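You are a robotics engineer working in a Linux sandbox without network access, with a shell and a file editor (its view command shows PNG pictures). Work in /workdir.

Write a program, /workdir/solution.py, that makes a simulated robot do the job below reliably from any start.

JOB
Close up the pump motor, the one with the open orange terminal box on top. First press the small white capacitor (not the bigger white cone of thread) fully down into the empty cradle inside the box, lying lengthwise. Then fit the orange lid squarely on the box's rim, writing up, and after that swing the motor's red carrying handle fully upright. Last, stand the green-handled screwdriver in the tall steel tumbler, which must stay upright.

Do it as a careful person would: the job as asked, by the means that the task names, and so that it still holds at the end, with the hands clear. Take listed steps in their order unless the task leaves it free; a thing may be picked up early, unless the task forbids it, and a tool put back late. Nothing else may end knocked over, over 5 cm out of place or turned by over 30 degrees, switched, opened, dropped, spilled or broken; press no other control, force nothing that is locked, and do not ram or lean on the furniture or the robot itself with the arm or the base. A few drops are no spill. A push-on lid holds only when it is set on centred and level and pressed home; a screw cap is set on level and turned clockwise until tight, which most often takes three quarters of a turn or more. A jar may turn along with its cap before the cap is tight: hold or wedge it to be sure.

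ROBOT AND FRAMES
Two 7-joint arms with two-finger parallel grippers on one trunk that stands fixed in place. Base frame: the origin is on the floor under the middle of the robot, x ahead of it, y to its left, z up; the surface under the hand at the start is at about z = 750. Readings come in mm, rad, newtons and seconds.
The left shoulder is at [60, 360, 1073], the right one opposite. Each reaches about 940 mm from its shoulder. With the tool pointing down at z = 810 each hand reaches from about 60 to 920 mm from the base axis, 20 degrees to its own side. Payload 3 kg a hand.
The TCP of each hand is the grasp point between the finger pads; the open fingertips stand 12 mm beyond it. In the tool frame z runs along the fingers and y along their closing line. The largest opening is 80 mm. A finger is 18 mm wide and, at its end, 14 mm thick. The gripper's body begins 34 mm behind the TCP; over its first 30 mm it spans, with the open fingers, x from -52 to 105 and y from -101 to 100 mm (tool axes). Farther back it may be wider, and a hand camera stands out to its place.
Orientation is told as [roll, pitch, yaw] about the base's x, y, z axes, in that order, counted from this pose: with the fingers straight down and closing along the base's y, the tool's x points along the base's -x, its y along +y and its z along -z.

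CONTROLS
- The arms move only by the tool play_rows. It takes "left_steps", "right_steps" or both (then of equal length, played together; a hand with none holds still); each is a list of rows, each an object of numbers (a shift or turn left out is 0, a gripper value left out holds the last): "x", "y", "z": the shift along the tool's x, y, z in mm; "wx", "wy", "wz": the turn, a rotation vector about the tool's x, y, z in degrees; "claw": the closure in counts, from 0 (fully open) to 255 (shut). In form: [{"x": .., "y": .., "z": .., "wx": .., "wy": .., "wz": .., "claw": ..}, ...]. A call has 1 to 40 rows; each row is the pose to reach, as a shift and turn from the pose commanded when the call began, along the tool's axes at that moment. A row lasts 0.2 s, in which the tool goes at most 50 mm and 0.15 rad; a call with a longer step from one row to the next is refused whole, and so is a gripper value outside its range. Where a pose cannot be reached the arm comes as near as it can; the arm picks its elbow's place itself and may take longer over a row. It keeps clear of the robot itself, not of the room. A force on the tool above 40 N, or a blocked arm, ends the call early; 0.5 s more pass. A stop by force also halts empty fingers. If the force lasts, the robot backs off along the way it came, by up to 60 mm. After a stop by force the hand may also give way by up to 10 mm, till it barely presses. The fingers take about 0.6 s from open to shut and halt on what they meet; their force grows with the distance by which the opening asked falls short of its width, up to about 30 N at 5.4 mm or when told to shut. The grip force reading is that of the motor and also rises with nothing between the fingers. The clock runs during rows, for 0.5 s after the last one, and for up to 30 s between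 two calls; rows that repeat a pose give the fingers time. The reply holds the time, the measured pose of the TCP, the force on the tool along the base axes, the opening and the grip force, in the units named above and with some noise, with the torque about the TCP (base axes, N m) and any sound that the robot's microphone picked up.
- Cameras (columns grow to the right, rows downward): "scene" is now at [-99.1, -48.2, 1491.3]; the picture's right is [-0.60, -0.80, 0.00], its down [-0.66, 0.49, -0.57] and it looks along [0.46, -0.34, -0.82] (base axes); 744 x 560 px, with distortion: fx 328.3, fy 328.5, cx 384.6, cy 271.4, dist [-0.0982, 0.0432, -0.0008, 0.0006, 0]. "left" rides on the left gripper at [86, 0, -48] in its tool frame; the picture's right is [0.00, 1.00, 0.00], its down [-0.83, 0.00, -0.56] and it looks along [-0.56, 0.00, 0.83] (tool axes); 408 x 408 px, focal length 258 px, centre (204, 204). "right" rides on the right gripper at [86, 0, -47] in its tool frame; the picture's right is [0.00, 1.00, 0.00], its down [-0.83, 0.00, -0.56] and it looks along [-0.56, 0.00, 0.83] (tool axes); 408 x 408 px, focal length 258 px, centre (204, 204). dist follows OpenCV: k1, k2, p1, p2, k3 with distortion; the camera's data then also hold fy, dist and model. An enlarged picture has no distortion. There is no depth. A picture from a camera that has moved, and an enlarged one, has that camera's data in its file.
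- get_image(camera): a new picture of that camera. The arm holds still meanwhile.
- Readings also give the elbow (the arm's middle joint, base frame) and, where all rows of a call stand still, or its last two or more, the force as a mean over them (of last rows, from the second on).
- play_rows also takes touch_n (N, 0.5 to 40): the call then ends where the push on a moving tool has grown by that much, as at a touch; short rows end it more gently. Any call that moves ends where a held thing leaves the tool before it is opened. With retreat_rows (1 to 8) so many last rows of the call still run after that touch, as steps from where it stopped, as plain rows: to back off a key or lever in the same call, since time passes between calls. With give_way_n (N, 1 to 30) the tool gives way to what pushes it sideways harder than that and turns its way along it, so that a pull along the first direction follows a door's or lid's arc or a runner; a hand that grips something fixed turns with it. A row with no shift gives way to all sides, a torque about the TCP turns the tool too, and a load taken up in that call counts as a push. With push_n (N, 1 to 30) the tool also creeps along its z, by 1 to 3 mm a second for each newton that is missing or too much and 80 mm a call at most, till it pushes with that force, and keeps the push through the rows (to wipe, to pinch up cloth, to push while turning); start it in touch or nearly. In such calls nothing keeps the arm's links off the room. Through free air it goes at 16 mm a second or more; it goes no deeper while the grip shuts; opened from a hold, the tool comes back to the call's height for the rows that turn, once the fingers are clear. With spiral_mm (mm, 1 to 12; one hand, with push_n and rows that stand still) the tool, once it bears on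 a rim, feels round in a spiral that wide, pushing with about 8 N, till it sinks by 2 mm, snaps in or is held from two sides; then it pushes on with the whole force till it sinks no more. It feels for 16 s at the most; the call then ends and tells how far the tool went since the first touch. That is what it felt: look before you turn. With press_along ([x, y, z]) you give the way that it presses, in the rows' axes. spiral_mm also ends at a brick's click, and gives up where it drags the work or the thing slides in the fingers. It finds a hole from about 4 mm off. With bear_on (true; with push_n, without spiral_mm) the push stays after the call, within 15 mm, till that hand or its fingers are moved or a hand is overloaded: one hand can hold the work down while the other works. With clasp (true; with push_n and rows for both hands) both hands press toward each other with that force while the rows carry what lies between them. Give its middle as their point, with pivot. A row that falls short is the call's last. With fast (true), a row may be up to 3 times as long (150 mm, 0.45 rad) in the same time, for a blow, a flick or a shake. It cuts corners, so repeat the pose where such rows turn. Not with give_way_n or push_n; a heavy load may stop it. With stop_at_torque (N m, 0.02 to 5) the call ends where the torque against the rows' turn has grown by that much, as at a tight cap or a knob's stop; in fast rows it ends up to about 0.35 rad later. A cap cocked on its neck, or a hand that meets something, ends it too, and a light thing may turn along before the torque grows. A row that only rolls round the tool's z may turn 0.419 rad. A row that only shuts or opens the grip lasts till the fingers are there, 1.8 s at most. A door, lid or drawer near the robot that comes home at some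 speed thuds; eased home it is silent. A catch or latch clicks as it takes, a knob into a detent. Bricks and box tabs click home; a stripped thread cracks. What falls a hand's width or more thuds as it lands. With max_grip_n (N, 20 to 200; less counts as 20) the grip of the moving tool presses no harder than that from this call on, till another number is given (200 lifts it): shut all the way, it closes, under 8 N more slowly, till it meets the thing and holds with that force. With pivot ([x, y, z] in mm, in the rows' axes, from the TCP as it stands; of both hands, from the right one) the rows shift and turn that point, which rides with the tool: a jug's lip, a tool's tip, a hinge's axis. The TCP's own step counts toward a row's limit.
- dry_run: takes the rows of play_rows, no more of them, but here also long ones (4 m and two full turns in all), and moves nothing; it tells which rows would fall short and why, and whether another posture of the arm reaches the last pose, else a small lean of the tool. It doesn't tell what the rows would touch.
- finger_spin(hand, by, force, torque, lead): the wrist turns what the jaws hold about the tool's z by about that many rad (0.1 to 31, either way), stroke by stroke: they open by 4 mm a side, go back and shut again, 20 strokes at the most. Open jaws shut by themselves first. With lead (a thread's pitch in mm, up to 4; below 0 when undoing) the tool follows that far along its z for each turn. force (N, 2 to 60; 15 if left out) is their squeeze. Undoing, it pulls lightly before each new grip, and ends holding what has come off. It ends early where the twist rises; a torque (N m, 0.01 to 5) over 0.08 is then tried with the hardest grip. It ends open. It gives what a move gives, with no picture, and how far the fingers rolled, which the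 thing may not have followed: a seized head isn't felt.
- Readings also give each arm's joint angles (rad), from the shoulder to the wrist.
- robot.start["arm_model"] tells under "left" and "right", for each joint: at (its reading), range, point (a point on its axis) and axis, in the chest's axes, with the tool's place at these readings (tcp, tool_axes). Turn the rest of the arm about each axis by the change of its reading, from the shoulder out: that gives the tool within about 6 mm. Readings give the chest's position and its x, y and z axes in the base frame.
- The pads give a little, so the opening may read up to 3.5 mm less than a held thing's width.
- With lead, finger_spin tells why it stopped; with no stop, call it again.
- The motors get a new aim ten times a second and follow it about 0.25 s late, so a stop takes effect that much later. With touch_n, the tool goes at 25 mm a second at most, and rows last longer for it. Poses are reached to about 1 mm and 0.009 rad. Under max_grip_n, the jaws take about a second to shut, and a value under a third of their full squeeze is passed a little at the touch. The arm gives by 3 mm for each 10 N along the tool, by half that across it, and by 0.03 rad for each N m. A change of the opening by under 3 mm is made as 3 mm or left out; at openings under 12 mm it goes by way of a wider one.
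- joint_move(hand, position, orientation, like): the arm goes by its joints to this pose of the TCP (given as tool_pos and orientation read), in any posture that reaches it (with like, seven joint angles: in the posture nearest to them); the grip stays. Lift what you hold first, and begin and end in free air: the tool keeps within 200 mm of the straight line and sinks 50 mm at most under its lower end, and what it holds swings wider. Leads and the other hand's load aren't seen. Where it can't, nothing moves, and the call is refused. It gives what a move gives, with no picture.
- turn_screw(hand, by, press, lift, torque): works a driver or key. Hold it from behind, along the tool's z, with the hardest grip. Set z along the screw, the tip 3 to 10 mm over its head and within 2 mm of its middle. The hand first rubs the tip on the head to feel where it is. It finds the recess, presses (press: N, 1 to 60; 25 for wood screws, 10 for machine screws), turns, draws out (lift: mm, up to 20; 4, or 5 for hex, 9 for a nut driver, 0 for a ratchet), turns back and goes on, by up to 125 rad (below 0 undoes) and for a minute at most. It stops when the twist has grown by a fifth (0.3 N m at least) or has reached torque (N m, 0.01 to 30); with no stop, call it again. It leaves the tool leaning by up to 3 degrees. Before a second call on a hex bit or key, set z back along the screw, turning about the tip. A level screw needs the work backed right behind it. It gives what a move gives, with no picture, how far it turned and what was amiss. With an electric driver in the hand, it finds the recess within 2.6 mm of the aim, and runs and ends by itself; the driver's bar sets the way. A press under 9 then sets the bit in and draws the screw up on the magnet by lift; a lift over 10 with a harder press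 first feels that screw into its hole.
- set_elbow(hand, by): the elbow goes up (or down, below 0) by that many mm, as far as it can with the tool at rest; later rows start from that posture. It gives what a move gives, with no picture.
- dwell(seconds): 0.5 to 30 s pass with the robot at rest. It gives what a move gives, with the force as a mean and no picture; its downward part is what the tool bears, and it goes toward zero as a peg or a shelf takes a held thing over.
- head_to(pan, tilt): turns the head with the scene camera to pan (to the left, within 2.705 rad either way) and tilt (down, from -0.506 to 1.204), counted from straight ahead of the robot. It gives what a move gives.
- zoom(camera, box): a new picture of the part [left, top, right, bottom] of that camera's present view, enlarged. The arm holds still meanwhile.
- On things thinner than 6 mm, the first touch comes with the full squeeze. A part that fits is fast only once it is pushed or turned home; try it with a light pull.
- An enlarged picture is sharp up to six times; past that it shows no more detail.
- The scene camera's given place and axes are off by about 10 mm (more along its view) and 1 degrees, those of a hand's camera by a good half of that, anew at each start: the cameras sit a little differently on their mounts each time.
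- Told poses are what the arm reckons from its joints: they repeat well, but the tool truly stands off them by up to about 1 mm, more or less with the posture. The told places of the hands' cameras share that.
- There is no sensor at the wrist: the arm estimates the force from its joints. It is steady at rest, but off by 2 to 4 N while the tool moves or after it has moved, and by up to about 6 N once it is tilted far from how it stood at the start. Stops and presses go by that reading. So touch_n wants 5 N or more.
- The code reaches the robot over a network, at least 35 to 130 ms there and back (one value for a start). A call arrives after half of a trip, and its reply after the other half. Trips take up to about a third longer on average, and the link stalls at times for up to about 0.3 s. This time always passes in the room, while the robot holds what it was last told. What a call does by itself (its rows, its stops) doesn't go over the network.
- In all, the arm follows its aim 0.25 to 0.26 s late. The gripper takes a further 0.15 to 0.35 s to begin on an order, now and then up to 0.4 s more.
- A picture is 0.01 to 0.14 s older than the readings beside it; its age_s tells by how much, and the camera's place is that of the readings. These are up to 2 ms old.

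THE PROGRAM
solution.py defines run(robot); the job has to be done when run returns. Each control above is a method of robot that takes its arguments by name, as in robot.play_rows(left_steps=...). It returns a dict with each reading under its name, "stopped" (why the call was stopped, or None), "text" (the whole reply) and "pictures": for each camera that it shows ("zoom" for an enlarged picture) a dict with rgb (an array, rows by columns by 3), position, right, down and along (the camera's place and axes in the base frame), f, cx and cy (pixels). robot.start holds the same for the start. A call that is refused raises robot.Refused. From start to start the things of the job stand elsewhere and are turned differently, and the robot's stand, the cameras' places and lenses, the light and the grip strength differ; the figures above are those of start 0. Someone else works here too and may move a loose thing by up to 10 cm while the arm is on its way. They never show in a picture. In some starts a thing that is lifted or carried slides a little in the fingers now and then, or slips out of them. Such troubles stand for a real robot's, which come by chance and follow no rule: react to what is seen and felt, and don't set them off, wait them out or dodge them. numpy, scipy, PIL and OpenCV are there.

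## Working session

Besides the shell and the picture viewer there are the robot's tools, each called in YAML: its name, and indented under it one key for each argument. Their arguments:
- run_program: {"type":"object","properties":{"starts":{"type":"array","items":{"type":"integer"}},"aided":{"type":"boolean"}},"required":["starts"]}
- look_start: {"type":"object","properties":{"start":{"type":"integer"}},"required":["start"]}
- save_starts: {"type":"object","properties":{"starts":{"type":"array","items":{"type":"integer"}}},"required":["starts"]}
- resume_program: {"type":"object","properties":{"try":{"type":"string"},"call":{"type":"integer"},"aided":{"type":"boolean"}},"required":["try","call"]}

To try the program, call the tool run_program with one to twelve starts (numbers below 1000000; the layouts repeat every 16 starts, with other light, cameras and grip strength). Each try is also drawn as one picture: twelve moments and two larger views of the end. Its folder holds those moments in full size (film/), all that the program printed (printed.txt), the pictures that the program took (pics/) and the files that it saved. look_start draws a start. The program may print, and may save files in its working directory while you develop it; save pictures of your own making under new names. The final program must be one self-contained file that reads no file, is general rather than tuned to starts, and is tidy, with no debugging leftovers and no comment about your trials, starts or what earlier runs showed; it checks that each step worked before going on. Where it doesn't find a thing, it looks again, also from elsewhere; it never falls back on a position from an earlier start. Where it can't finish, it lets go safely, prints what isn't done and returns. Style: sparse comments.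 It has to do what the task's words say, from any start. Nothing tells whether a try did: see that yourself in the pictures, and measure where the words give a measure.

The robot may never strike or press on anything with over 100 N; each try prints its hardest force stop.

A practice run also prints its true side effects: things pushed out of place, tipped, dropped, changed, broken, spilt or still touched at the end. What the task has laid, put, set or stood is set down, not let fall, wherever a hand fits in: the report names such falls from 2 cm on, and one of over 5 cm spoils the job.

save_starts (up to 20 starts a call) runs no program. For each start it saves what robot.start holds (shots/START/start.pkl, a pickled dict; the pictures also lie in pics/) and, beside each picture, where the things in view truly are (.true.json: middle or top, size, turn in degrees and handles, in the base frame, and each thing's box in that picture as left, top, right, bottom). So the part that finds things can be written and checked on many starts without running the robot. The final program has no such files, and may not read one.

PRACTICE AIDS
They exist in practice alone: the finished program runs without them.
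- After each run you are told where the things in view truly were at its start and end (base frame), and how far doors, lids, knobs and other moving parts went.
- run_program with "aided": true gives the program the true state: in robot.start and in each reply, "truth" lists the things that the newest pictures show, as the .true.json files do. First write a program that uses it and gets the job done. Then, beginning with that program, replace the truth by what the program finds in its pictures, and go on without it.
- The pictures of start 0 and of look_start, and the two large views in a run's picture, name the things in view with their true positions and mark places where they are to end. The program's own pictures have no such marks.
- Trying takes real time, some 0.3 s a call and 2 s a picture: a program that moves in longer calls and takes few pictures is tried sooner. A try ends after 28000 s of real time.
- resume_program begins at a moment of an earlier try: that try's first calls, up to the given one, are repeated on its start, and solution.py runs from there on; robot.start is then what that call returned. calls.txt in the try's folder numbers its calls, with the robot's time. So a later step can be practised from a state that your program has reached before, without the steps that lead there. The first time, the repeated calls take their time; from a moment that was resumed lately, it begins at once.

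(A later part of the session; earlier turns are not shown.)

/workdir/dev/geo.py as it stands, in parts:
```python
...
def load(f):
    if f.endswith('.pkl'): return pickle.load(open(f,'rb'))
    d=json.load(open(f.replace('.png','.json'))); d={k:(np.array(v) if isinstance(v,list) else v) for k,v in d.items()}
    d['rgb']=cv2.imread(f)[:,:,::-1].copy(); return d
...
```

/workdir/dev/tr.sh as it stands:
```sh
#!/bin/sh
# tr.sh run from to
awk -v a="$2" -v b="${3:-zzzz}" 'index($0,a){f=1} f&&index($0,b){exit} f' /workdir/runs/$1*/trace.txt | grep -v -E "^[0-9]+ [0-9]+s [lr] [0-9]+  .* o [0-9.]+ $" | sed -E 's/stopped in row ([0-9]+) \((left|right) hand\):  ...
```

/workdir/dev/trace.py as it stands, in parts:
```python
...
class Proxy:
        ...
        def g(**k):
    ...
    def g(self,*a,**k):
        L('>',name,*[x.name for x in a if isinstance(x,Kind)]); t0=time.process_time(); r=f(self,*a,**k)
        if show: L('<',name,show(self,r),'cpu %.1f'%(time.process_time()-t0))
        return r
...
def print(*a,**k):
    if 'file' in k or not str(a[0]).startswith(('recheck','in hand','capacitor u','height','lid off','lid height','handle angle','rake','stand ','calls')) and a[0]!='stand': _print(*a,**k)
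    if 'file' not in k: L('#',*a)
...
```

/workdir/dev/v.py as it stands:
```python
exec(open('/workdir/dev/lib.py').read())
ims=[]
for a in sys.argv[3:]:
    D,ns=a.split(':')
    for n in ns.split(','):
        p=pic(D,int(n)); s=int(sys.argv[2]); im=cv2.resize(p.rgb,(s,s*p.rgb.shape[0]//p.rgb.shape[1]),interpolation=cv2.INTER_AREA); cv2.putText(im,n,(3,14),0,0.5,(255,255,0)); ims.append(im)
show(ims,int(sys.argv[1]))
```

run_program:
  starts: [39,27,59,48,49,50,56,62]
  aided: true

```text
start 39: the program ran to its end; ended at 348 s after 204 calls; force stops 0; side effects: none; picture: runs/023_start39/film.png
truly, at the start (base frame, mm): new capacitor middle [608.0, -53.0, 766.0], turned 87.0 degrees; capacitor cradle top [465.0, -182.0, 869.0], turned -79.0 degrees; terminal box lid middle [484.0, 4.0, 763.0], turned -173.0 degrees; terminal box rim top [479.0, -179.0, 902.0], turned -79.0 degrees; carrying handle middle [536.0, -168.0, 862.0], turned to -110.0 degrees (shut -110.0, open 0.0); green screwdriver middle [800.0, -239.0, 760.0], turned -90.0 degrees; steel tumbler middle [439.0, -560.0, 808.0], turned -169.0 degrees; motor fan middle [466.0, -110.0, 812.0], turned to 0.0 degrees (shut 0.0, open 360.0); white thread middle [417.0, -403.0, 751.0]; pump motor middle [483.0, -197.0, 826.0], turned -79.0 degrees; thick cotton string middle [449.0, -392.0, 752.0]; lid screw middle [474.0, -362.0, 753.0], turned -68.0 degrees; black motor cable middle [545.0, -144.0, 809.0]; long tie bolt middle [514.0, -468.0, 753.0], turned -126.0 degrees; thin wire offcut middle [525.0, -471.0, 755.0]; pliers handle middle [552.0, -321.0, 756.0], turned to -0.0 degrees (shut 0.0, open 30.0)
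truly, at the end (base frame, mm): new capacitor middle [467.0, -182.0, 886.0], turned -80.0 degrees; capacitor cradle top [465.0, -182.0, 869.0], turned -79.0 degrees; terminal box lid middle [479.0, -179.0, 912.0], turned -79.0 degrees; terminal box rim top [479.0, -179.0, 902.0], turned -79.0 degrees; carrying handle middle [479.0, -179.0, 945.0], turned to -0.4 degrees (shut -110.0, open 0.0); green screwdriver middle [437.0, -573.0, 834.0], turned 116.0 degrees; steel tumbler middle [438.0, -561.0, 808.0], turned -169.0 degrees; 14 mm wrench socket middle [499.0, -693.0, 764.0], turned 129.0 degrees; steel gear middle [513.0, -653.0, 760.0], turned -90.0 degrees; yellow screwdriver middle [538.0, -760.0, 762.0], turned 3.0 degrees; round tin middle [525.0, -672.0, 766.0], turned -90.0 degrees; 17 mm wrench socket middle [543.0, -696.0, 766.0], turned 37.0 degrees; 12 mm wrench socket middle [559.0, -660.0, 769.0], turned -90.0 degrees; white thread middle [426.0, -442.0, 750.0]
truly, parts that move: carrying handle turns from -110 (shut) to 0 (open) degrees: -110 at the start, -110 to 0 on the way, -0.4 at the end; motor fan turns from 0 (shut) to 360 (open) degrees: 0 at the start, 0 to 0 on the way, -0 at the end; pliers handle turns from 0 (shut) to 30 (open) degrees: -0 at the start, -0 to -0 on the way, -0 at the end; cooler motor shaft turns from 0 (shut) to 360 (open) degrees: -0 at the start, -0 to -0 on the way, -0 at the end
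fit_lid: it slipped out of the fingers

start 27: the program ran to its end; ended at 433 s after 218 calls; force stops 0; side effects: none; picture: runs/023_start27/film.png
truly, at the start (base frame, mm): new capacitor middle [750.0, 18.0, 766.0], turned -90.0 degrees; capacitor cradle top [565.0, -132.0, 869.0], turned -79.0 degrees; terminal box lid middle [545.0, 28.0, 763.0], turned 14.0 degrees; terminal box rim top [579.0, -129.0, 902.0], turned -79.0 degrees; carrying handle middle [636.0, -118.0, 862.0], turned to -110.0 degrees (shut -110.0, open 0.0); green screwdriver middle [900.0, -189.0, 760.0], turned -90.0 degrees; steel tumbler middle [535.0, -405.0, 807.0], turned 9.0 degrees; motor fan middle [566.0, -60.0, 812.0], turned to 0.0 degrees (shut 0.0, open 360.0); rusty casing bolt middle [564.0, 173.0, 753.0], turned 90.0 degrees; casing bolt middle [546.0, 161.0, 753.0], turned 124.0 degrees; casing bolt middle [596.0, 202.0, 753.0], turned -34.0 degrees; 13 mm steel nut middle [530.0, 145.0, 753.0], turned -90.0 degrees; shaft seal middle [706.0, 83.0, 753.0], turned -90.0 degrees; cotton string middle [629.0, 254.0, 752.0]; stepped coil former middle [763.0, 299.0, 817.0], turned -90.0 degrees; black motor cable middle [645.0, -94.0, 809.0]
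truly, at the end (base frame, mm): new capacitor middle [565.0, -132.0, 886.0], turned -79.0 degrees; capacitor cradle top [565.0, -132.0, 869.0], turned -79.0 degrees; terminal box lid middle [579.0, -130.0, 912.0], turned 101.0 degrees; terminal box rim top [579.0, -129.0, 902.0], turned -79.0 degrees; carrying handle middle [636.0, -118.0, 862.0], turned to -110.0 degrees (shut -110.0, open 0.0); green screwdriver middle [829.0, -132.0, 762.0], turned -73.0 degrees; steel tumbler middle [535.0, -405.0, 807.0], turned 9.0 degrees
truly, parts that move: carrying handle turns from -110 (shut) to 0 (open) degrees: -110 at the start, -110 to -110 on the way, -110 at the end; motor fan turns from 0 (shut) to 360 (open) degrees: 0 at the start, 0 to 0 on the way, 0 at the end; pliers handle turns from 0 (shut) to 30 (open) degrees: -0 at the start, -0 to -0 on the way, -0 at the end; cooler motor shaft turns from 0 (shut) to 360 (open) degrees: -0 at the start, -0 to -0 on the way, -0 at the end
raise_handle: something is in the way of the hand
raise_handle: something is in the way of the hand
raise_handle: something is in the way of the hand
raise_handle: something is in the way of the hand
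Not done: the handle, the screwdriver

start 59: the program ran to its end; ended at 418 s after 216 calls; force stops 0; side effects: none; picture: runs/023_start59/film.png
truly, at the start (base frame, mm): new capacitor middle [750.0, 18.0, 766.0], turned -90.0 degrees; capacitor cradle top [565.0, -132.0, 869.0], turned -79.0 degrees; terminal box lid middle [545.0, 28.0, 763.0], turned 14.0 degrees; terminal box rim top [579.0, -129.0, 902.0], turned -79.0 degrees; carrying handle middle [636.0, -118.0, 862.0], turned to -110.0 degrees (shut -110.0, open 0.0); green screwdriver middle [900.0, -189.0, 760.0], turned -90.0 degrees; steel tumbler middle [535.0, -405.0, 807.0], turned 10.0 degrees; white thread middle [517.0, -353.0, 751.0]; thick cotton string middle [549.0, -342.0, 752.0]; lid screw middle [550.0, -305.0, 753.0], turned 2.0 degrees; lid screw middle [574.0, -312.0, 753.0], turned -68.0 degrees; pump motor middle [583.0, -147.0, 826.0], turned -79.0 degrees; long tie bolt middle [614.0, -418.0, 753.0], turned -126.0 degrees; thin wire offcut middle [634.0, -420.0, 757.0]; pliers handle middle [652.0, -271.0, 756.0], turned to -0.0 degrees (shut 0.0, open 30.0); red pliers middle [672.0, -287.0, 756.0], turned -151.0 degrees
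truly, at the end (base frame, mm): new capacitor middle [565.0, -131.0, 886.0], turned -79.0 degrees; capacitor cradle top [565.0, -132.0, 869.0], turned -79.0 degrees; terminal box lid middle [579.0, -130.0, 912.0], turned 101.0 degrees; terminal box rim top [579.0, -129.0, 902.0], turned -79.0 degrees; carrying handle middle [636.0, -118.0, 862.0], turned to -110.0 degrees (shut -110.0, open 0.0); green screwdriver middle [824.0, -134.0, 763.0], turned -71.0 degrees; steel tumbler middle [535.0, -405.0, 807.0], turned 10.0 degrees
truly, parts that move: carrying handle turns from -110 (shut) to 0 (open) degrees: -110 at the start, -110 to -110 on the way, -110 at the end; pliers handle turns from 0 (shut) to 30 (open) degrees: -0 at the start, -0 to -0 on the way, -0 at the end; motor fan turns from 0 (shut) to 360 (open) degrees: 0 at the start, 0 to 0 on the way, 0 at the end; cooler motor shaft turns from 0 (shut) to 360 (open) degrees: -0 at the start, -0 to -0 on the way, -0 at the end
raise_handle: something is in the way of the hand
raise_handle: something is in the way of the hand
raise_handle: something is in the way of the hand
raise_handle: something is in the way of the hand
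Not done: the handle, the screwdriver

start 48: the program ran to its end; ended at 376 s after 225 calls; force stops 0; side effects: none; picture: runs/023_start48/film.png
truly, at the start (base frame, mm): new capacitor middle [585.0, -54.0, 766.0], turned -105.0 degrees; capacitor cradle top [415.0, -182.0, 869.0], turned -79.0 degrees; terminal box lid middle [385.0, -5.0, 763.0], turned -94.0 degrees; terminal box rim top [429.0, -179.0, 902.0], turned -79.0 degrees; carrying handle middle [486.0, -168.0, 862.0], turned to -110.0 degrees (shut -110.0, open 0.0); green screwdriver middle [750.0, -239.0, 760.0], turned -90.0 degrees; steel tumbler middle [383.0, -504.0, 807.0], turned 90.0 degrees; black motor cable middle [495.0, -144.0, 809.0]; motor fan middle [416.0, -110.0, 812.0], turned to 0.0 degrees (shut 0.0, open 360.0); shaft seal middle [556.0, 33.0, 753.0], turned -90.0 degrees; lid screw middle [539.0, -54.0, 753.0], turned -118.0 degrees; lid screw middle [528.0, -61.0, 753.0], turned 62.0 degrees; pump motor middle [433.0, -197.0, 826.0], turned -79.0 degrees; ring spanner middle [623.0, 91.0, 754.0], turned 65.0 degrees; small blue screwdriver middle [693.0, 5.0, 754.0], turned 79.0 degrees; taped cable joint middle [546.0, -162.0, 754.0], turned 0.0 degrees
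truly, at the end (base frame, mm): new capacitor middle [415.0, -182.0, 886.0], turned -79.0 degrees; capacitor cradle top [415.0, -182.0, 869.0], turned -79.0 degrees; terminal box lid middle [429.0, -180.0, 912.0], turned -79.0 degrees; terminal box rim top [429.0, -179.0, 902.0], turned -79.0 degrees; carrying handle middle [429.0, -179.0, 945.0], turned to -0.0 degrees (shut -110.0, open 0.0); green screwdriver middle [392.0, -509.0, 833.0], turned 136.0 degrees; steel tumbler middle [383.0, -504.0, 807.0], turned 90.0 degrees; 14 mm wrench socket middle [449.0, -693.0, 764.0], turned 129.0 degrees; steel gear middle [463.0, -653.0, 760.0], turned -90.0 degrees; round tin middle [475.0, -672.0, 766.0], turned -90.0 degrees; yellow screwdriver middle [488.0, -760.0, 762.0], turned 3.0 degrees; 17 mm wrench socket middle [493.0, -696.0, 766.0], turned 37.0 degrees; 12 mm wrench socket middle [509.0, -660.0, 769.0], turned -90.0 degrees; combination spanner middle [478.0, -504.0, 754.0], turned -107.0 degrees; thin wire offcut middle [475.0, -471.0, 755.0]; rewound stator middle [615.0, -655.0, 801.0], turned -90.0 degrees
truly, parts that move: carrying handle turns from -110 (shut) to 0 (open) degrees: -110 at the start, -110 to -0 on the way, -0 at the end; motor fan turns from 0 (shut) to 360 (open) degrees: 0 at the start, 0 to 0 on the way, -0 at the end; pliers handle turns from 0 (shut) to 30 (open) degrees: -0 at the start, -0 to -0 on the way, -0 at the end; cooler motor shaft turns from 0 (shut) to 360 (open) degrees: -0 at the start, -0 to -0 on the way, 0 at the end
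fit_lid: it slipped out of the fingers
stand_driver: it slipped out of the fingers

start 49: the program ran to its end; ended at 324 s after 179 calls; force stops 1, the hardest at 40 N; side effects: none; picture: runs/023_start49/film.png
truly, at the start (base frame, mm): new capacitor middle [616.0, 421.0, 766.0], turned -144.0 degrees; capacitor cradle top [515.0, 118.0, 869.0], turned -79.0 degrees; terminal box lid middle [510.0, 307.0, 763.0], turned -33.0 degrees; terminal box rim top [529.0, 121.0, 902.0], turned -79.0 degrees; carrying handle middle [586.0, 132.0, 862.0], turned to -110.0 degrees (shut -110.0, open 0.0); green screwdriver middle [850.0, 61.0, 760.0], turned -90.0 degrees; steel tumbler middle [486.0, -243.0, 808.0], turned 105.0 degrees; motor fan middle [516.0, 190.0, 812.0], turned to 0.0 degrees (shut 0.0, open 360.0); casing bolt middle [496.0, 411.0, 753.0], turned 124.0 degrees; 13 mm steel nut middle [480.0, 395.0, 753.0], turned -90.0 degrees; rusty casing bolt middle [514.0, 423.0, 753.0], turned 90.0 degrees; black motor cable middle [595.0, 156.0, 809.0]; white thread cone middle [678.0, -97.0, 777.0], turned -69.0 degrees; casing bolt middle [546.0, 452.0, 753.0], turned -34.0 degrees; shaft seal middle [656.0, 333.0, 753.0], turned -90.0 degrees; teal wire middle [650.0, -88.0, 761.0]
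truly, at the end (base frame, mm): capacitor cradle top [515.0, 118.0, 869.0], turned -79.0 degrees; terminal box lid middle [530.0, 121.0, 912.0], turned -79.0 degrees; terminal box rim top [529.0, 121.0, 902.0], turned -79.0 degrees; carrying handle middle [530.0, 121.0, 945.0], turned to -0.9 degrees (shut -110.0, open 0.0); green screwdriver middle [480.0, -244.0, 834.0], turned 32.0 degrees; steel tumbler middle [488.0, -241.0, 808.0], turned 105.0 degrees; brass impeller middle [485.0, 502.0, 757.0], turned -90.0 degrees; ceiling fan cover middle [561.0, 672.0, 771.0], turned -90.0 degrees
truly, parts that move: carrying handle turns from -110 (shut) to 0 (open) degrees: -110 at the start, -110 to 0 on the way, -0.9 at the end; motor fan turns from 0 (shut) to 360 (open) degrees: 0 at the start, 0 to 0 on the way, -0 at the end; pliers handle turns from 0 (shut) to 30 (open) degrees: -0 at the start, -0 to -0 on the way, -0 at the end
stand_driver: the screwdriver is not standing in the tumbler

start 50: the program ran to its end; ended at 402 s after 208 calls; force stops 0; side effects: none; picture: runs/023_start50/film.png
truly, at the start (base frame, mm): new capacitor middle [700.0, 168.0, 766.0], turned -90.0 degrees; capacitor cradle top [515.0, 18.0, 869.0], turned -79.0 degrees; terminal box lid middle [496.0, 191.0, 763.0], turned -4.0 degrees; terminal box rim top [529.0, 21.0, 902.0], turned -79.0 degrees; carrying handle middle [586.0, 32.0, 862.0], turned to -110.0 degrees (shut -110.0, open 0.0); green screwdriver middle [850.0, -39.0, 760.0], turned -90.0 degrees; steel tumbler middle [511.0, -286.0, 807.0], turned -90.0 degrees; pump motor middle [533.0, 2.0, 826.0], turned -79.0 degrees; lid screw middle [524.0, -162.0, 753.0], turned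 -68.0 degrees; lid screw middle [500.0, -155.0, 753.0], turned 2.0 degrees; thick cotton string middle [499.0, -192.0, 752.0]; motor fan middle [516.0, 90.0, 812.0], turned to 0.0 degrees (shut 0.0, open 360.0); white thread cone middle [678.0, -197.0, 777.0], turned -69.0 degrees; pliers handle middle [602.0, -121.0, 756.0], turned to -0.0 degrees (shut 0.0, open 30.0); red pliers middle [622.0, -137.0, 756.0], turned -151.0 degrees; white thread middle [467.0, -203.0, 751.0]
truly, at the end (base frame, mm): capacitor cradle top [515.0, 18.0, 869.0], turned -79.0 degrees; terminal box lid middle [529.0, 20.0, 912.0], turned -79.0 degrees; terminal box rim top [529.0, 21.0, 902.0], turned -79.0 degrees; carrying handle middle [529.0, 21.0, 945.0], turned to -0.0 degrees (shut -110.0, open 0.0); green screwdriver middle [503.0, -291.0, 833.0], turned 43.0 degrees; steel tumbler middle [511.0, -286.0, 807.0], turned -90.0 degrees; yellow screwdriver middle [588.0, -560.0, 762.0], turned 3.0 degrees
truly, parts that move: carrying handle turns from -110 (shut) to 0 (open) degrees: -110 at the start, -110 to -0 on the way, -0 at the end; motor fan turns from 0 (shut) to 360 (open) degrees: 0 at the start, 0 to 0 on the way, -0 at the end; pliers handle turns from 0 (shut) to 30 (open) degrees: -0 at the start, -0 to -0 on the way, -0 at the end; cooler motor shaft turns from 0 (shut) to 360 (open) degrees: -0 at the start, -0 to -0 on the way, -0 at the end

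start 56: the program ran to its end; ended at 409 s after 218 calls; force stops 0; side effects: none; picture: runs/023_start56/film.png
truly, at the start (base frame, mm): new capacitor middle [700.0, 68.0, 766.0], turned -90.0 degrees; capacitor cradle top [515.0, -82.0, 869.0], turned -79.0 degrees; terminal box lid middle [502.0, 69.0, 763.0], turned -176.0 degrees; terminal box rim top [529.0, -79.0, 902.0], turned -79.0 degrees; carrying handle middle [586.0, -68.0, 862.0], turned to -110.0 degrees (shut -110.0, open 0.0); green screwdriver middle [850.0, -139.0, 760.0], turned -90.0 degrees; steel tumbler middle [486.0, -416.0, 807.0], turned -84.0 degrees; motor fan middle [516.0, -10.0, 812.0], turned to 0.0 degrees (shut 0.0, open 360.0); black motor cable middle [595.0, -44.0, 809.0]; pump motor middle [533.0, -98.0, 826.0], turned -79.0 degrees; 13 mm steel nut middle [480.0, 195.0, 753.0], turned -90.0 degrees; casing bolt middle [496.0, 211.0, 753.0], turned 124.0 degrees; lid screw middle [628.0, 39.0, 753.0], turned 62.0 degrees; rusty casing bolt middle [514.0, 223.0, 753.0], turned 90.0 degrees; shaft seal middle [656.0, 133.0, 753.0], turned -90.0 degrees; lid screw middle [639.0, 46.0, 753.0], turned -118.0 degrees
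truly, at the end (base frame, mm): capacitor cradle top [515.0, -82.0, 869.0], turned -79.0 degrees; terminal box lid middle [529.0, -80.0, 912.0], turned -79.0 degrees; terminal box rim top [529.0, -79.0, 902.0], turned -79.0 degrees; carrying handle middle [529.0, -79.0, 945.0], turned to -0.0 degrees (shut -110.0, open 0.0); green screwdriver middle [488.0, -426.0, 833.0], turned 130.0 degrees; steel tumbler middle [486.0, -416.0, 807.0], turned -84.0 degrees; yellow screwdriver middle [588.0, -660.0, 762.0], turned 3.0 degrees; 14 mm wrench socket middle [549.0, -593.0, 764.0], turned 129.0 degrees
truly, parts that move: carrying handle turns from -110 (shut) to 0 (open) degrees: -110 at the start, -110 to 0 on the way, -0 at the end; motor fan turns from 0 (shut) to 360 (open) degrees: 0 at the start, -3.9 to 0 on the way, -3.9 at the end; pliers handle turns from 0 (shut) to 30 (open) degrees: -0 at the start, -0 to -0 on the way, -0 at the end; cooler motor shaft turns from 0 (shut) to 360 (open) degrees: -0 at the start, -0 to -0 on the way, 0 at the end
ready_driver: it slipped out of the fingers

start 62: the program ran to its end; ended at 465 s after 232 calls; force stops 0; side effects: none; picture: runs/023_start62/film.png
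truly, at the start (base frame, mm): new capacitor middle [700.0, 168.0, 766.0], turned -90.0 degrees; capacitor cradle top [515.0, 18.0, 869.0], turned -79.0 degrees; terminal box lid middle [547.0, 198.0, 763.0], turned 111.0 degrees; terminal box rim top [529.0, 21.0, 902.0], turned -79.0 degrees; carrying handle middle [586.0, 32.0, 862.0], turned to -110.0 degrees (shut -110.0, open 0.0); green screwdriver middle [850.0, -39.0, 760.0], turned -90.0 degrees; steel tumbler middle [511.0, -285.0, 807.0], turned -90.0 degrees; white thread cone middle [678.0, -197.0, 777.0], turned -69.0 degrees; teal wire middle [650.0, -187.0, 761.0]; teal wire middle [647.0, -154.0, 760.0]; red pliers middle [622.0, -137.0, 756.0], turned -151.0 degrees; red motor lead middle [704.0, -85.0, 776.0]; pliers handle middle [602.0, -121.0, 756.0], turned to -0.0 degrees (shut 0.0, open 30.0); pump motor middle [533.0, 3.0, 826.0], turned -79.0 degrees; lid screw middle [524.0, -162.0, 753.0], turned -68.0 degrees; rusty 12 mm nut middle [606.0, -259.0, 753.0], turned -21.0 degrees
truly, at the end (base frame, mm): capacitor cradle top [515.0, 18.0, 869.0], turned -79.0 degrees; terminal box lid middle [529.0, 22.0, 912.0], turned 101.0 degrees; terminal box rim top [529.0, 21.0, 902.0], turned -79.0 degrees; carrying handle middle [531.0, 21.0, 945.0], turned to -2.3 degrees (shut -110.0, open 0.0); green screwdriver middle [501.0, -286.0, 832.0], turned 27.0 degrees; steel tumbler middle [511.0, -285.0, 807.0], turned -90.0 degrees; yellow screwdriver middle [588.0, -560.0, 762.0], turned 3.0 degrees; ceiling fan cover middle [561.0, 572.0, 771.0], turned -90.0 degrees
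truly, parts that move: carrying handle turns from -110 (shut) to 0 (open) degrees: -110 at the start, -110 to -0 on the way, -2.3 at the end; pliers handle turns from 0 (shut) to 30 (open) degrees: -0 at the start, -0 to -0 on the way, -0 at the end; motor fan turns from 0 (shut) to 360 (open) degrees: 0 at the start, 0 to 0 on the way, -0 at the end; cooler motor shaft turns from 0 (shut) to 360 (open) degrees: 0 at the start, 0 to 0 on the way, 0 at the end
stand_driver: something is in the way of the hand
```

```bash
cd /workdir && dev/tr.sh 023_start59 "> ready_driver" | head -90
```

```text
> ready_driver
> find screwdriver
< find ([899.6,-136.1,760.5],269.9,3890) cpu 3.4
choose None cpu 0.0
choose right cost 4.6 gap 8 links 72 slack 53 yaw -108 [-0.59  0.72 -0.35] [660.9,-147.3,856.7] cpu 0.4
choose left cost 7.5 gap 8 links 104 slack 17 yaw -65 [-0.58 -0.62 -0.53] [650,-85.3,857.2] cpu 0.6
choose None cpu 0.0
> rake_driver
choose right cost 11.7 gap 13 links 28 slack 6 yaw 91 [ 0.15  0.17 -0.97] [857,-135.3,778] cpu 3.5
# recheck 0.74 [0.8 0.1 0. ] -0.7
127 229s r 5 {'touch_n': 6} [858.9,-135.1,776.9] F [-1.6,0.4,4.2] o 80.0 
# rake -46.626508519804474 [ 857.78054704 -135.2529529   777.95841155] [ 858.9 -135.1  776.9] True
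128 230s r 3 {'push_n': 6} [859.8,-135,776.8] F [-1.9,-0.1,6.4] o 80.0 
129 232s r 1  [858,-134.7,777.2] F [0.5,1.4,3.6] o 71.9  sd [897,-188,760,-89,0]
130 233s r 1  [857.9,-134.7,777.8] F [0.9,2.2,3] o 64.2  sd [893,-188,760,-89,0]
131 234s r 1  [855.7,-135.3,778.5] F [1.3,1.7,2.1] o 56.4  sd [889,-188,760,-87,0]
132 235s r 1  [854.9,-135.4,779.7] F [1.4,1.7,3.1] o 48.7  sd [887,-188,761,-86,6]
133 237s r 1  [852.7,-135.3,780.6] F [2.7,0.3,3.6] o 40.0  sd [881,-188,761,-86,9]
134 238s r 1  [851.9,-134.9,781.3] F [1.4,0.4,4.2] o 32.2  sd [877,-188,761,-85,9]
135 240s r 1  [851.9,-134.9,781.3] F [-0.1,0.6,-2.6] o 38.1  sd [879,-188,760,-85,0]
> find screwdriver
< find ([874.6,-134.4,760.5],274.7,3000) cpu 0.7
choose None cpu 0.0
choose right cost 4.6 gap 8 links 72 slack 53 yaw -108 [-0.59  0.72 -0.35] [660.9,-147.3,856.7] cpu 0.4
choose left cost 7.5 gap 8 links 104 slack 17 yaw -65 [-0.58 -0.62 -0.53] [650,-85.3,857.2] cpu 0.7
choose None cpu 0.0
> rake_driver
choose right cost 7.6 gap 15 links 43 slack 6 yaw 101 [ 0.05  0.27 -0.96] [843.6,-141.2,776.7] cpu 4.1
# recheck 0.72 [-0.1 -1.2  0. ] -0.2
148 263s r 4 {'touch_n': 6} [842.4,-142.4,775.8] F [-1.1,2,1.6] o 80.0 
# rake -22.3280922456114 [ 843.51896008 -142.42743477  776.66308494] [ 842.4 -142.4  775.8] False
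149 264s r 1  [841.2,-142.4,775.1] F [-1.5,2.3,1] o 71.9  sd [875,-188,760,-83,0]
150 266s r 1  [840.1,-142.7,776.6] F [-1.2,1.4,1.6] o 63.9  sd [872,-189,760,-82,0]
151 267s r 1  [839.3,-141.5,776.6] F [-1.5,0.6,1.6] o 56.1  sd [868,-189,760,-79,0]
152 268s r 1  [837.3,-141.5,777.4] F [-0.1,1.5,0.6] o 48.0  sd [864,-190,760,-76,0]
153 269s r 1  [835.6,-141.4,777.7] F [0.6,2.2,0.8] o 40.0  sd [862,-190,760,-74,0]
154 271s r 1  [834.6,-141.4,778.5] F [0.3,1.8,0.7] o 32.2  sd [859,-191,760,-72,0]
> find screwdriver
< find ([842.4,-139.8,760.5],287.3,2235) cpu 0.8
choose None cpu 0.4
choose right cost 4.6 gap 8 links 72 slack 53 yaw -108 [-0.59  0.72 -0.35] [660.9,-147.3,856.7] cpu 0.4
choose left cost 7.5 gap 8 links 104 slack 17 yaw -65 [-0.58 -0.62 -0.53] [650,-85.3,857.2] cpu 0.6
choose right cost 3.4 gap 20 links 9 slack 12 yaw -73 [ 0.13  0.04 -0.99] [837.2,-126.8,768.4] cpu 0.4
> take_driver
# recheck 0.78 [ 0.3 -2.7  0. ] -0.1
168 296s r 6 {'touch_n': 6} [837.3,-129.1,768.7] F [-0.9,0.9,2.7] o 34.1 STOP6 
170 306s r 40 {'touch_n': 12} [781.6,-66.4,890.8] F [0.4,2,-1.3] o 22.3  sd [802,-126,873,-73,8] inhand [-64.9,0.8,8.9]
171 307s r 2 {'touch_n': 12} [779.7,-65.6,900.2] F [-0.3,0.2,-1.9] o 22.3  sd [800,-125,883,-73,8] inhand [-64.6,0.9,8.3]
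> raise_handle
172 313s r 27  [620,-688.6,1066.8] F [1.3,1.4,-0.6] o 19.8  sd [687,-688,1056,0,30] inhand [-67,0.8,10.9]
# handle angle 108.0
> swing_handle
choose left cost 7.5 gap 8 links 99 slack 17 yaw -65 [-0.58 -0.62 -0.53] [650,-85.3,857.2] cpu 0.6
179 329s l 5 {'touch_n': 6} [655.9,-79.7,863] F [-0.1,2.3,-0.1] o 26.7 STOP5 
# raise_handle: something is in the way of the hand
> withdraw
181 333s l 10 {'touch_n': 15} [680.8,-52.4,886.4] F [0.9,-1.1,-3.2] o 36.6 
> raise_handle
# handle angle 108.0
> swing_handle
choose left cost 37.5 gap 8 links 100 slack 17 yaw -65 [-0.58 -0.62 -0.53] [650,-85.3,857.2] cpu 0.6
188 348s l 5 {'touch_n': 6} [655.7,-79.4,862] F [2.8,1,-1.7] o 26.7 STOP5 
# raise_handle: something is in the way of the hand
> withdraw
190 352s l 10 {'touch_n': 15} [681.3,-52.2,886.1] F [0.5,0.5,-4.5] o 36.6 
> raise_handle
# handle angle 109.0
> swing_handle
choose left cost 37.5 gap 8 links 101 slack 17 yaw -65 [-0.58 -0.62 -0.53] [650,-85.3,857.2] cpu 0.6
197 368s l 5 {'touch_n': 6} [655.5,-79.4,862.9] F [2.1,0.3,-3] o 26.7 STOP5 
# raise_handle: something is in the way of the hand
> withdraw
199 371s l 9 {'touch_n': 15} [681,-51.9,886.1] F [0.1,-0.4,-3] o 36.6 
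> raise_handle
# handle angle 109.0
> swing_handle
choose left cost 37.5 gap 8 links 102 slack 17 yaw -65 [-0.58 -0.62 -0.53] [650,-85.3,857.2] cpu 0.6
206 387s l 5 {'touch_n': 6} [655.8,-79.3,862.6] F [1.9,-0.9,-4.1] o 26.7 STOP5 
# raise_handle: something is in the way of the hand
> withdraw
208 390s l 9 {'touch_n': 15} [681,-51.8,886.4] F [2.9,-3.5,-4.2] o 36.6 
# Not done: the handle,the screwdriver
> withdraw
210 402s r 27  [785.4,-80.4,876.5] F [0.2,1.7,-1.1] o 19.8  sd [807,-142,863,-72,22] inhand [-65.2,0.1,13.8]
212 406s r 13 {'touch_n': 10} [803.4,-72.7,816.9] F [-0.1,2.1,-0.6] o 19.8  sd [825,-134,803,-73,22] inhand [-64.9,0.7,14.3]
213 409s r 11 {'touch_n': 10} [803.1,-72,776.7] F [-2.2,2.9,-0.5] o 19.8 STOP11 sd [824,-134,763,-73,22] inhand [-65.4,-0.1,14]
214 410s r 1  [803.2,-72.1,776.4] F [-1.8,2.8,-0.3] o 29.8  sd [824,-134,763,-71,17]
215 413s r 9 {'touch_n': 15} [796.9,-74.1,821.7] F [-0.2,0.2,-1.5] o 29.8 
# calls 216 time 418
```

View /workdir/runs/023_start59/film.png

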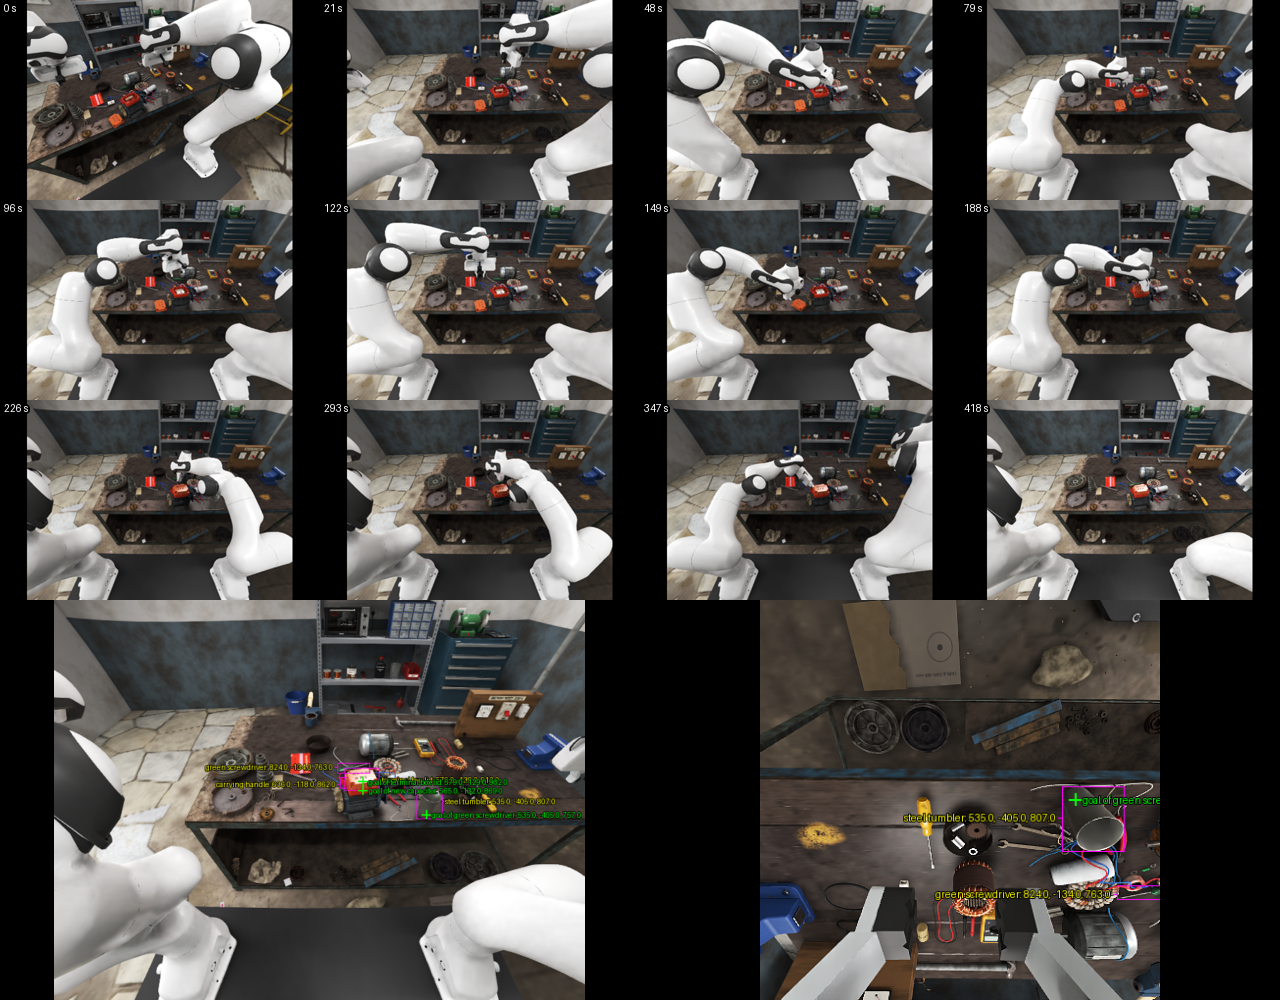

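```bash
cd /workdir && ls runs/023_start59/ | grep -E "p1(7|8)" ; awk '/> swing_handle/{f=1} f' runs/023_start59/trace.txt | head -8; python dev/v.py 2 600 023_start59:174,176; ls runs/023_start59/film
```

```text
p174_sight_handle.pkl
p176_sight_handle.pkl
p183_sight_handle.pkl
p185_sight_handle.pkl
> swing_handle
choose left cost 7.5 gap 8 links 99 slack 17 yaw -65 [-0.58 -0.62 -0.53] [650.0, -85.3, 857.2] cpu 0.6
177 327s l 19  [681.5, -51.1, 886.8] F [1.3, 0.9, -3.5] o 26.7 
178 328s l 1  [662.8, -71.3, 869.4] F [1.5, -0.9, -3.2] o 26.7 
179 329s l 5 {'touch_n': 6} [655.9, -79.7, 863.0] F [-0.1, 2.3, -0.1] o 26.7 stopped in row 5 (left hand): the force on the tool changed 
# raise_handle: something is in the way of the hand
> withdraw
180 331s l 1  [655.9, -79.0, 862.9] F [0.6, 1.9, -2.0] o 36.6 
00_0s.png
01_21s.png
02_48s.png
03_79s.png
04_96s.png
05_122s.png
06_149s.png
07_188s.png
08_226s.png
09_293s.png
10_347s.png
11_418s.png
```

View /workdir/pics/v.png

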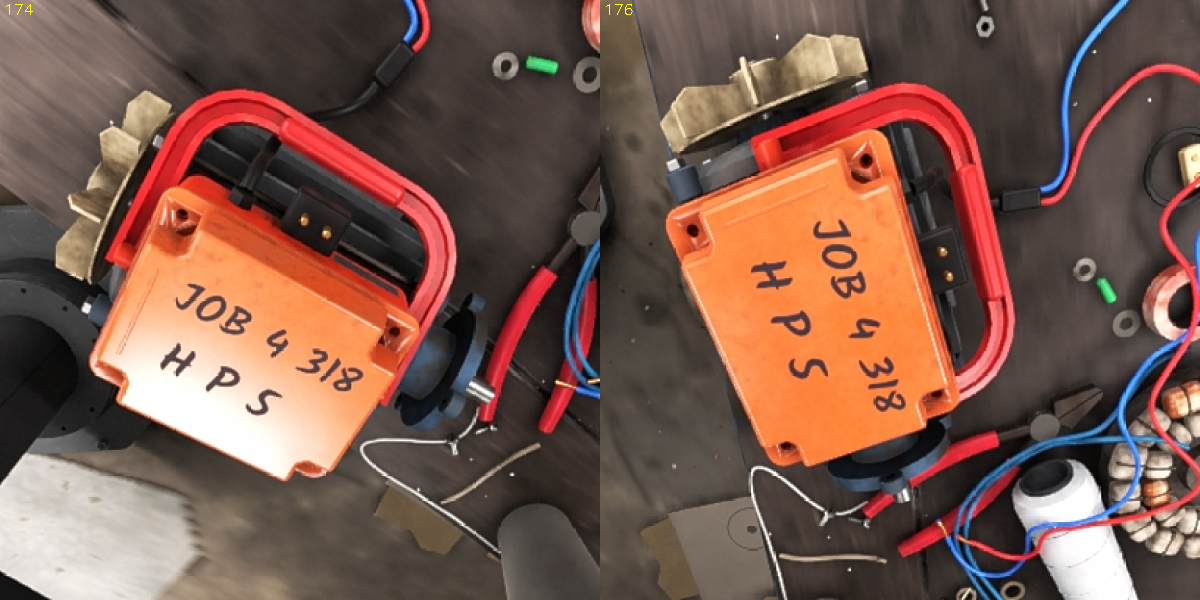

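```bash
cd /workdir && dev/tr.sh 023_start56 "> ready_driver" | cut -c1-170; echo ------; dev/tr.sh 023_start49 "> stand_driver" | cut -c1-170
```

```text
> ready_driver
> find screwdriver
< find ([849.6,-86,760.5],270.7,4004) cpu 3.3
choose None cpu 0.0
choose right cost 2.5 gap 7 links 110 slack 46 yaw -94 [-0.77  0.36 -0.53] [608.4,-91.2,857.2] cpu 0.6
choose left cost 3.9 gap 11 links 72 slack 29 yaw -59 [-0.68 -0.64 -0.35] [608.2,-88.2,856.7] cpu 0.5
choose None cpu 0.0
> rake_driver
choose right cost 4.3 gap 14 links 29 slack 7 yaw 80 [ 0.09  0.25 -0.96] [824.2,-55.3,773.8] cpu 4.6
# recheck 0.73 [0.1 1.  0. ] -0.8
130 230s r 4 {'touch_n': 6} [823.5,-54.1,774.7] F [0.2,-2.4,1.5] o 80.0 
# rake -14.711405630174909 [824.33330207 -54.26707608 773.80796554] [823.5 -54.1 774.7] False
131 231s r 1  [822.5,-54.1,774.5] F [-0.8,-2.4,4.5] o 73.0  sd [849,-139,760,-88,0]
132 232s r 1  [820.7,-55.6,774.4] F [0.2,-1.5,2.1] o 65.9  sd [849,-139,760,-84,0]
133 234s r 1  [819.7,-55.8,774.2] F [-0.2,-1.8,1.2] o 60.0  sd [849,-139,760,-81,0]
134 235s r 1  [817.7,-56.7,775.2] F [1.8,-0.7,1.3] o 53.0  sd [848,-139,760,-77,0]
135 236s r 1  [816.4,-57.7,775] F [1.1,-0.8,0.7] o 47.1  sd [848,-138,760,-74,0]
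136 238s r 1  [814.7,-57.7,774.9] F [0.9,-1.9,1.5] o 40.1  sd [845,-138,760,-73,0]
> find screwdriver
< find ([828,-87.6,760.5],287.6,2668) cpu 0.7
choose None cpu 0.4
choose right cost 2.5 gap 7 links 110 slack 46 yaw -94 [-0.77  0.36 -0.53] [608.4,-91.2,857.2] cpu 0.7
choose left cost 3.9 gap 11 links 72 slack 29 yaw -59 [-0.68 -0.64 -0.35] [608.2,-88.2,856.7] cpu 0.4
choose right cost 3.4 gap 11 links 22 slack 9 yaw -72 [ 0.13  0.04 -0.99] [822.7,-74.6,768.4] cpu 0.3
> take_driver
# recheck 0.87 [ 1.  -1.1  0. ] 0.2
150 264s r 6 {'touch_n': 6} [823.6,-75,771] F [0,1.8,2.4] o 34.0 STOP6 
151 265s r 1  [824,-75.7,772] F [-0.4,0.8,4.2] o 21.5  sd [845,-138,761,-73,5]
152 267s r 40 {'touch_n': 12} [811.3,-57.9,790.4] F [2.2,-0.5,-0.6] o 0.0 STOP11 the held thing left the tool sd [839,-130,763,-72,2] inhand [-80.2,2.1,16.8]
# ready_driver: it slipped out of the fingers
> withdraw
154 271s r 10 {'touch_n': 15} [807.6,-65.9,834.4] F [-0.1,-2.4,1.2] o 10.1 
> ready_driver
> find screwdriver
< find ([823.2,-79,760.5],287.7,3742) cpu 0.8
choose None cpu 0.2
choose right cost 2.5 gap 7 links 110 slack 46 yaw -94 [-0.77  0.36 -0.53] [608.4,-91.2,857.2] cpu 0.7
choose left cost 3.9 gap 11 links 72 slack 29 yaw -59 [-0.68 -0.64 -0.35] [608.2,-88.2,856.7] cpu 0.4
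choose right cost 3.4 gap 17 links 23 slack 10 yaw -72 [ 0.13  0.04 -0.99] [817.9,-66,768.4] cpu 0.1
> take_driver
# recheck 0.91 [ 0.9 -5.4  0. ] 0.1
165 285s r 7 {'touch_n': 6} [818.4,-71.4,768] F [0,-1,2.1] o 34.0 
167 295s r 40 {'touch_n': 12} [763.6,-11,891.8] F [0.4,-0.7,0.4] o 22.4  sd [783,-69,878,-72,10] inhand [-62.5,0.3,5.2]
168 296s r 2 {'touch_n': 12} [761.4,-10,902.1] F [0.2,-0.1,-0.8] o 22.4  sd [781,-68,888,-72,10] inhand [-62.6,0.4,5.5]
> raise_handle
169 302s r 27  [568.4,-640.1,1067.2] F [0.3,-0.3,-1.4] o 22.2  sd [631,-640,1062,0,12] inhand [-62.6,-0.1,5.4]
# handle angle 104.0
> swing_handle
choose left cost 3.9 gap 11 links 71 slack 29 yaw -59 [-0.68 -0.64 -0.35] [608.2,-88.2,856.7] cpu 0.4
177 319s l 5 {'touch_n': 6} [607.8,-88.5,856.1] F [-2.7,-0.1,1.8] o 26.8 
179 326s l 26 {'touch_n': 18} [545.7,-100.2,966.7] F [-0.2,0.1,3.2] o 14.1  handle [-8.9]
180 329s l 11 {'touch_n': 9} [533.2,-103,967.7] F [2,0.7,0] o 13.7 STOP11 handle [0]
# handle angle 0.0
> stand_driver
> find tumbler
< find ([486.2,-416.8,864],0,358) cpu 2.4
> sight_tumbler
202 370s r 12  [550.9,-336.7,1090.6] F [1.7,-1.6,-0.7] o 22.2  sd [608,-337,1065,0,24] inhand [-62.4,-0.2,5.3]
< sight_tumbler [486.2,-417,864] cpu 0.2
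> lower_driver
choose right cost 1.3 gap 12 links 42 slack 443 yaw -135 [ 0.71  0.71 -0.  ] [480.6,-422.6,969] cpu 0.1
204 377s r 30  [480.4,-422.9,1049.3] F [-0.7,-0.5,2.1] o 22.2  sd [483,-420,987,66,91] inhand [-62.3,0.1,4.1]
# in hand [ 0. -4.  0.] 0.76 [ 0.7 -3.1  1. ] share 0.75
207 389s r 35 {'touch_n': 6} [501.1,-443.4,893.7] F [-1.1,-1.8,4.2] o 22.2 STOP35 sd [490,-427,835,132,95] inhand [-61.8,-0.3,3.9]
# stand True [-0.3848985  -0.58322613 -5.13875455]
208 391s r 1  [501.1,-443,893.6] F [-0.7,-0.6,2.5] o 26.2  sd [488,-426,833,130,101]
# stand overlap 0.83
# calls 218 time 409
------
> stand_driver
> find tumbler
< find ([486.9,-242.5,864],0,525) cpu 2.1
> find screwdriver
< find ([849.9,113.9,760.5],269.9,2185) cpu 0.8
choose left cost 3.2 gap 12 links 27 slack 11 yaw -91 [ 0.13 -0.31 -0.94] [848.7,127.9,769.4] cpu 0.2
> take_driver
# recheck 0.90 [ 0.  -0.9  0. ] 0.2
154 259s l 7 {'touch_n': 6} [849.2,127.1,769.5] F [1.5,0.1,-0.2] o 33.2 
156 269s l 40 {'touch_n': 12} [816.8,212.5,887.8] F [1.3,-0.3,-2.5] o 22.4  sd [818,149,865,-91,12] inhand [-58.6,-0.5,33.4]
157 270s l 3 {'touch_n': 12} [814,215.2,901.9] F [1.5,0.3,-1.4] o 22.4  sd [815,152,879,-91,13] inhand [-58.3,-0.6,33.4]
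> sight_tumbler
158 276s l 27  [405.8,-307.4,1090.1] F [1.8,-0.6,-1.8] o 22.4  sd [363,-297,1039,167,42] inhand [-58.4,-1.6,33.7]
< sight_tumbler [489.2,-241.5,864] cpu 0.1
> lower_driver
choose left cost 0.2 gap 30 links 103 slack 199 yaw 135 [ 0.67 -0.67 -0.31] [482.8,-235.2,969] cpu 0.2
160 280s l 17  [483,-235.6,1048.9] F [0.4,-0.9,-3.8] o 22.4  sd [494,-243,981,-31,94] inhand [-60.5,-2.6,33.5]
# in hand [0. 4. 0.] 0.73 [-0.8  0.5  3. ] share 0.67
163 292s l 36 {'touch_n': 6} [456.7,-250.8,898.2] F [0.6,-2.2,-1.5] o 22.4 STOP36 sd [482,-244,834,34,97] inhand [-60.8,-1.8,33.3] tum [489,-240,808,105,2] inhand [-85.9,
# stand True [ 0.41550023 -0.50021974 -1.73197688]
164 293s l 1  [456.6,-250.8,898.1] F [0.7,-2,-1.7] o 26.2  sd [481,-244,834,32,101]
# stand overlap 0.64
# stand_driver: the screwdriver is not standing in the tumbler
> withdraw
> stand_driver
# stand overlap 0.69
# calls 179 time 324
```

```bash
cd /workdir && grep -n -i -E "stopped|force" runs/023_start49/trace.txt | grep -v touch_n | cut -c1-200; ls runs/023_start49 | grep driver_stands; grep -H "stand overlap" runs/02*/trace.txt; for d in runs/019* runs/021* runs/023*; do python - $d <<'E'
import sys,re,glob,pickle
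d=sys.argv[1]
try: L=open(d+'/trace.txt').read()
except: sys.exit()
m=re.search(r'> find tumbler\n(?:.*\n)*?< find \(\[([^\]]*)\]',L); s=re.search(r'< sight_tumbler \[([^\]]*)\]',L)
t=None
for f in sorted(glob.glob(d+'/p*.pkl')):
    for x in pickle.load(open(f,'rb')).get('truth') or []:
        if x['name']=='steel tumbler' and t is None: t=x
if m and t:
    c=t['centre']; g=lambda m:[round(float(v)-k,1) for v,k in zip(m.group(1).split(','),c[:2])]
    print(d,g(m),s and g(s),t.get('size'))
E
done
```

```text
83:95 159s l 20 {'push_n': 8} [532.1, 121.9, 938.4] F [-0.1, -0.3, 1.0] o 40.2 stopped in row 13 (left hand): the force on the tool passed  lid [530.0, 122.0, 912.0, -79.0, 0]
p170_driver_stands.pkl
p173_driver_stands.pkl
p176_driver_stands.pkl
p178_driver_stands.pkl
runs/021_start33/trace.txt:# stand overlap 0.65
runs/021_start33/trace.txt:# stand overlap 0.67
runs/021_start34/trace.txt:# stand overlap 0.88
runs/021_start38/trace.txt:# stand overlap 0.88
runs/021_start40/trace.txt:# stand overlap 0.79
runs/021_start44/trace.txt:# stand overlap 0.83
runs/023_start39/trace.txt:# stand overlap 0.74
runs/023_start48/trace.txt:# stand overlap 0.00
runs/023_start48/trace.txt:# stand overlap 0.80
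runs/023_start49/trace.txt:# stand overlap 0.64
runs/023_start49/trace.txt:# stand overlap 0.69
runs/023_start50/trace.txt:# stand overlap 0.81
runs/023_start56/trace.txt:# stand overlap 0.83
runs/023_start62/trace.txt:# stand overlap 0.00
runs/023_start62/trace.txt:# stand overlap 0.85
runs/019_start32 [2.3, -1.2] None [76.0, 74.0, 114.0]
runs/019_start33 [3.0, -0.9] None [76.0, 74.0, 114.0]
runs/019_start34 [0.6, -0.4] None [76.0, 74.0, 114.0]
runs/019_start38 [0.0, 0.4] None [76.0, 74.0, 114.0]
runs/019_start40 [0.3, -2.4] None [76.0, 74.0, 114.0]
runs/019_start43 [0.8, 0.4] None [76.0, 74.0, 114.0]
runs/019_start44 [1.3, -1.1] None [76.0, 74.0, 114.0]
runs/019_start45 [0.4, -0.7] None [76.0, 74.0, 114.0]
runs/019_start46 [1.5, 0.9] None [76.0, 74.0, 114.0]
runs/021_start33 [4.6, 1.0] [3.9, 1.1] [76.0, 74.0, 114.0]
runs/021_start34 [0.6, 2.0] [1.0, 0.4] [76.0, 74.0, 114.0]
runs/021_start38 [1.4, 0.6] [-2.6, 1.0] [76.0, 74.0, 114.0]
runs/021_start40 [0.7, -3.0] [0.0, -1.7] [76.0, 74.0, 114.0]
runs/021_start44 [1.1, -1.2] [1.1, 0.1] [76.0, 74.0, 114.0]
runs/023_start39 [2.5, -1.2] [1.0, -0.9] [76.0, 74.0, 114.0]
runs/023_start48 [-0.6, -1.0] [0.3, -1.1] [76.0, 74.0, 114.0]
runs/023_start49 [0.9, 0.5] [3.2, 1.5] [76.0, 74.0, 114.0]
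runs/023_start50 [1.3, -0.4] [0.5, -0.1] [76.0, 74.0, 114.0]
runs/023_start56 [0.2, -0.8] [0.2, -1.0] [76.0, 74.0, 114.0]
runs/023_start62 [-2.2, 0.2] [0.2, -1.5] [76.0, 74.0, 114.0]
```

```bash
cd /workdir && sed -n 72,92p runs/023_start49/trace.txt | cut -c1-200; ls runs/021_start33 | grep driver_stands;  python dev/v.py 4 330 023_start49:170,173,176,178 021_start33:$(ls runs/021_start33 | grep driver_stands | cut -c2-4 | tr '\n' ',' | sed 's/,$//')
```

```text
84 141s l 8  [519.6, 171.6, 949.4] F [1.0, 1.0, -1.1] o 54.2  lid [529.0, 122.0, 939.0, -80.0, 1] inhand [-50.5, -0.0, 10.2]
86 144s l 11 {'touch_n': 5} [520.0, 171.6, 926.3] F [2.2, 0.2, -0.1] o 54.2 stopped in row 10 (left hand): the force on the tool changed lid [529.0, 122.0, 916.0, -80.0, 1] inhand [-50.4, -0.4, 10.2]
87 145s l 1  [520.1, 171.7, 926.3] F [2.0, 0.4, -0.3] o 66.1  lid [529.0, 122.0, 914.0, -80.0, 2]
88 146s l 5  [518.5, 174.9, 966.6] F [1.3, -0.4, -1.5] o 66.1 
> seat_lid
89 149s l 8  [541.1, 57.3, 1028.9] F [0.8, 1.2, -1.2] o 66.1 
# lid off [-1.7  0.4  0. ] askew -0.4
91 151s l 6  [528.2, 123.0, 987.8] F [1.4, -0.3, -1.2] o 40.2 
92 152s l 2  [528.9, 122.8, 961.5] F [0.7, -1.7, 0.0] o 40.2 
93 155s l 10 {'touch_n': 6} [529.1, 123.3, 940.6] F [-0.4, 0.4, 0.2] o 40.2 stopped in row 9 (left hand): the force on the tool changed 
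94 156s l 3 {'push_n': 8} [529.2, 123.3, 940.3] F [-2.5, 1.4, 8.0] o 40.2 
95 159s l 20 {'push_n': 8} [532.1, 121.9, 938.4] F [-0.1, -0.3, 1.0] o 40.2 stopped in row 13 (left hand): the force on the tool passed  lid [530.0, 122.0, 912.0, -79.0, 0]
# lid height 2.3 0.4
96 160s l 1  [532.1, 122.0, 940.6] F [0.7, -0.4, -0.3] o 40.2 
97 162s l 7 {'push_n': 22} [532.3, 121.8, 938.2] F [-3.7, 3.9, 24.2] o 40.6 
98 163s l 3  [531.3, 122.4, 968.7] F [0.9, -0.8, 0.2] o 40.2 
99 165s l 7  [543.0, 56.9, 1028.3] F [0.8, -0.3, -1.4] o 40.2 
# lid off [-0.3  0.4  0. ] askew -0.0
> ready_driver
> find screwdriver
101 170s l 18  [330.9, 641.1, 1137.2] F [1.3, -0.4, -0.9] o 40.2 
p167_driver_stands.pkl
p170_driver_stands.pkl
p173_driver_stands.pkl
p175_driver_stands.pkl
```

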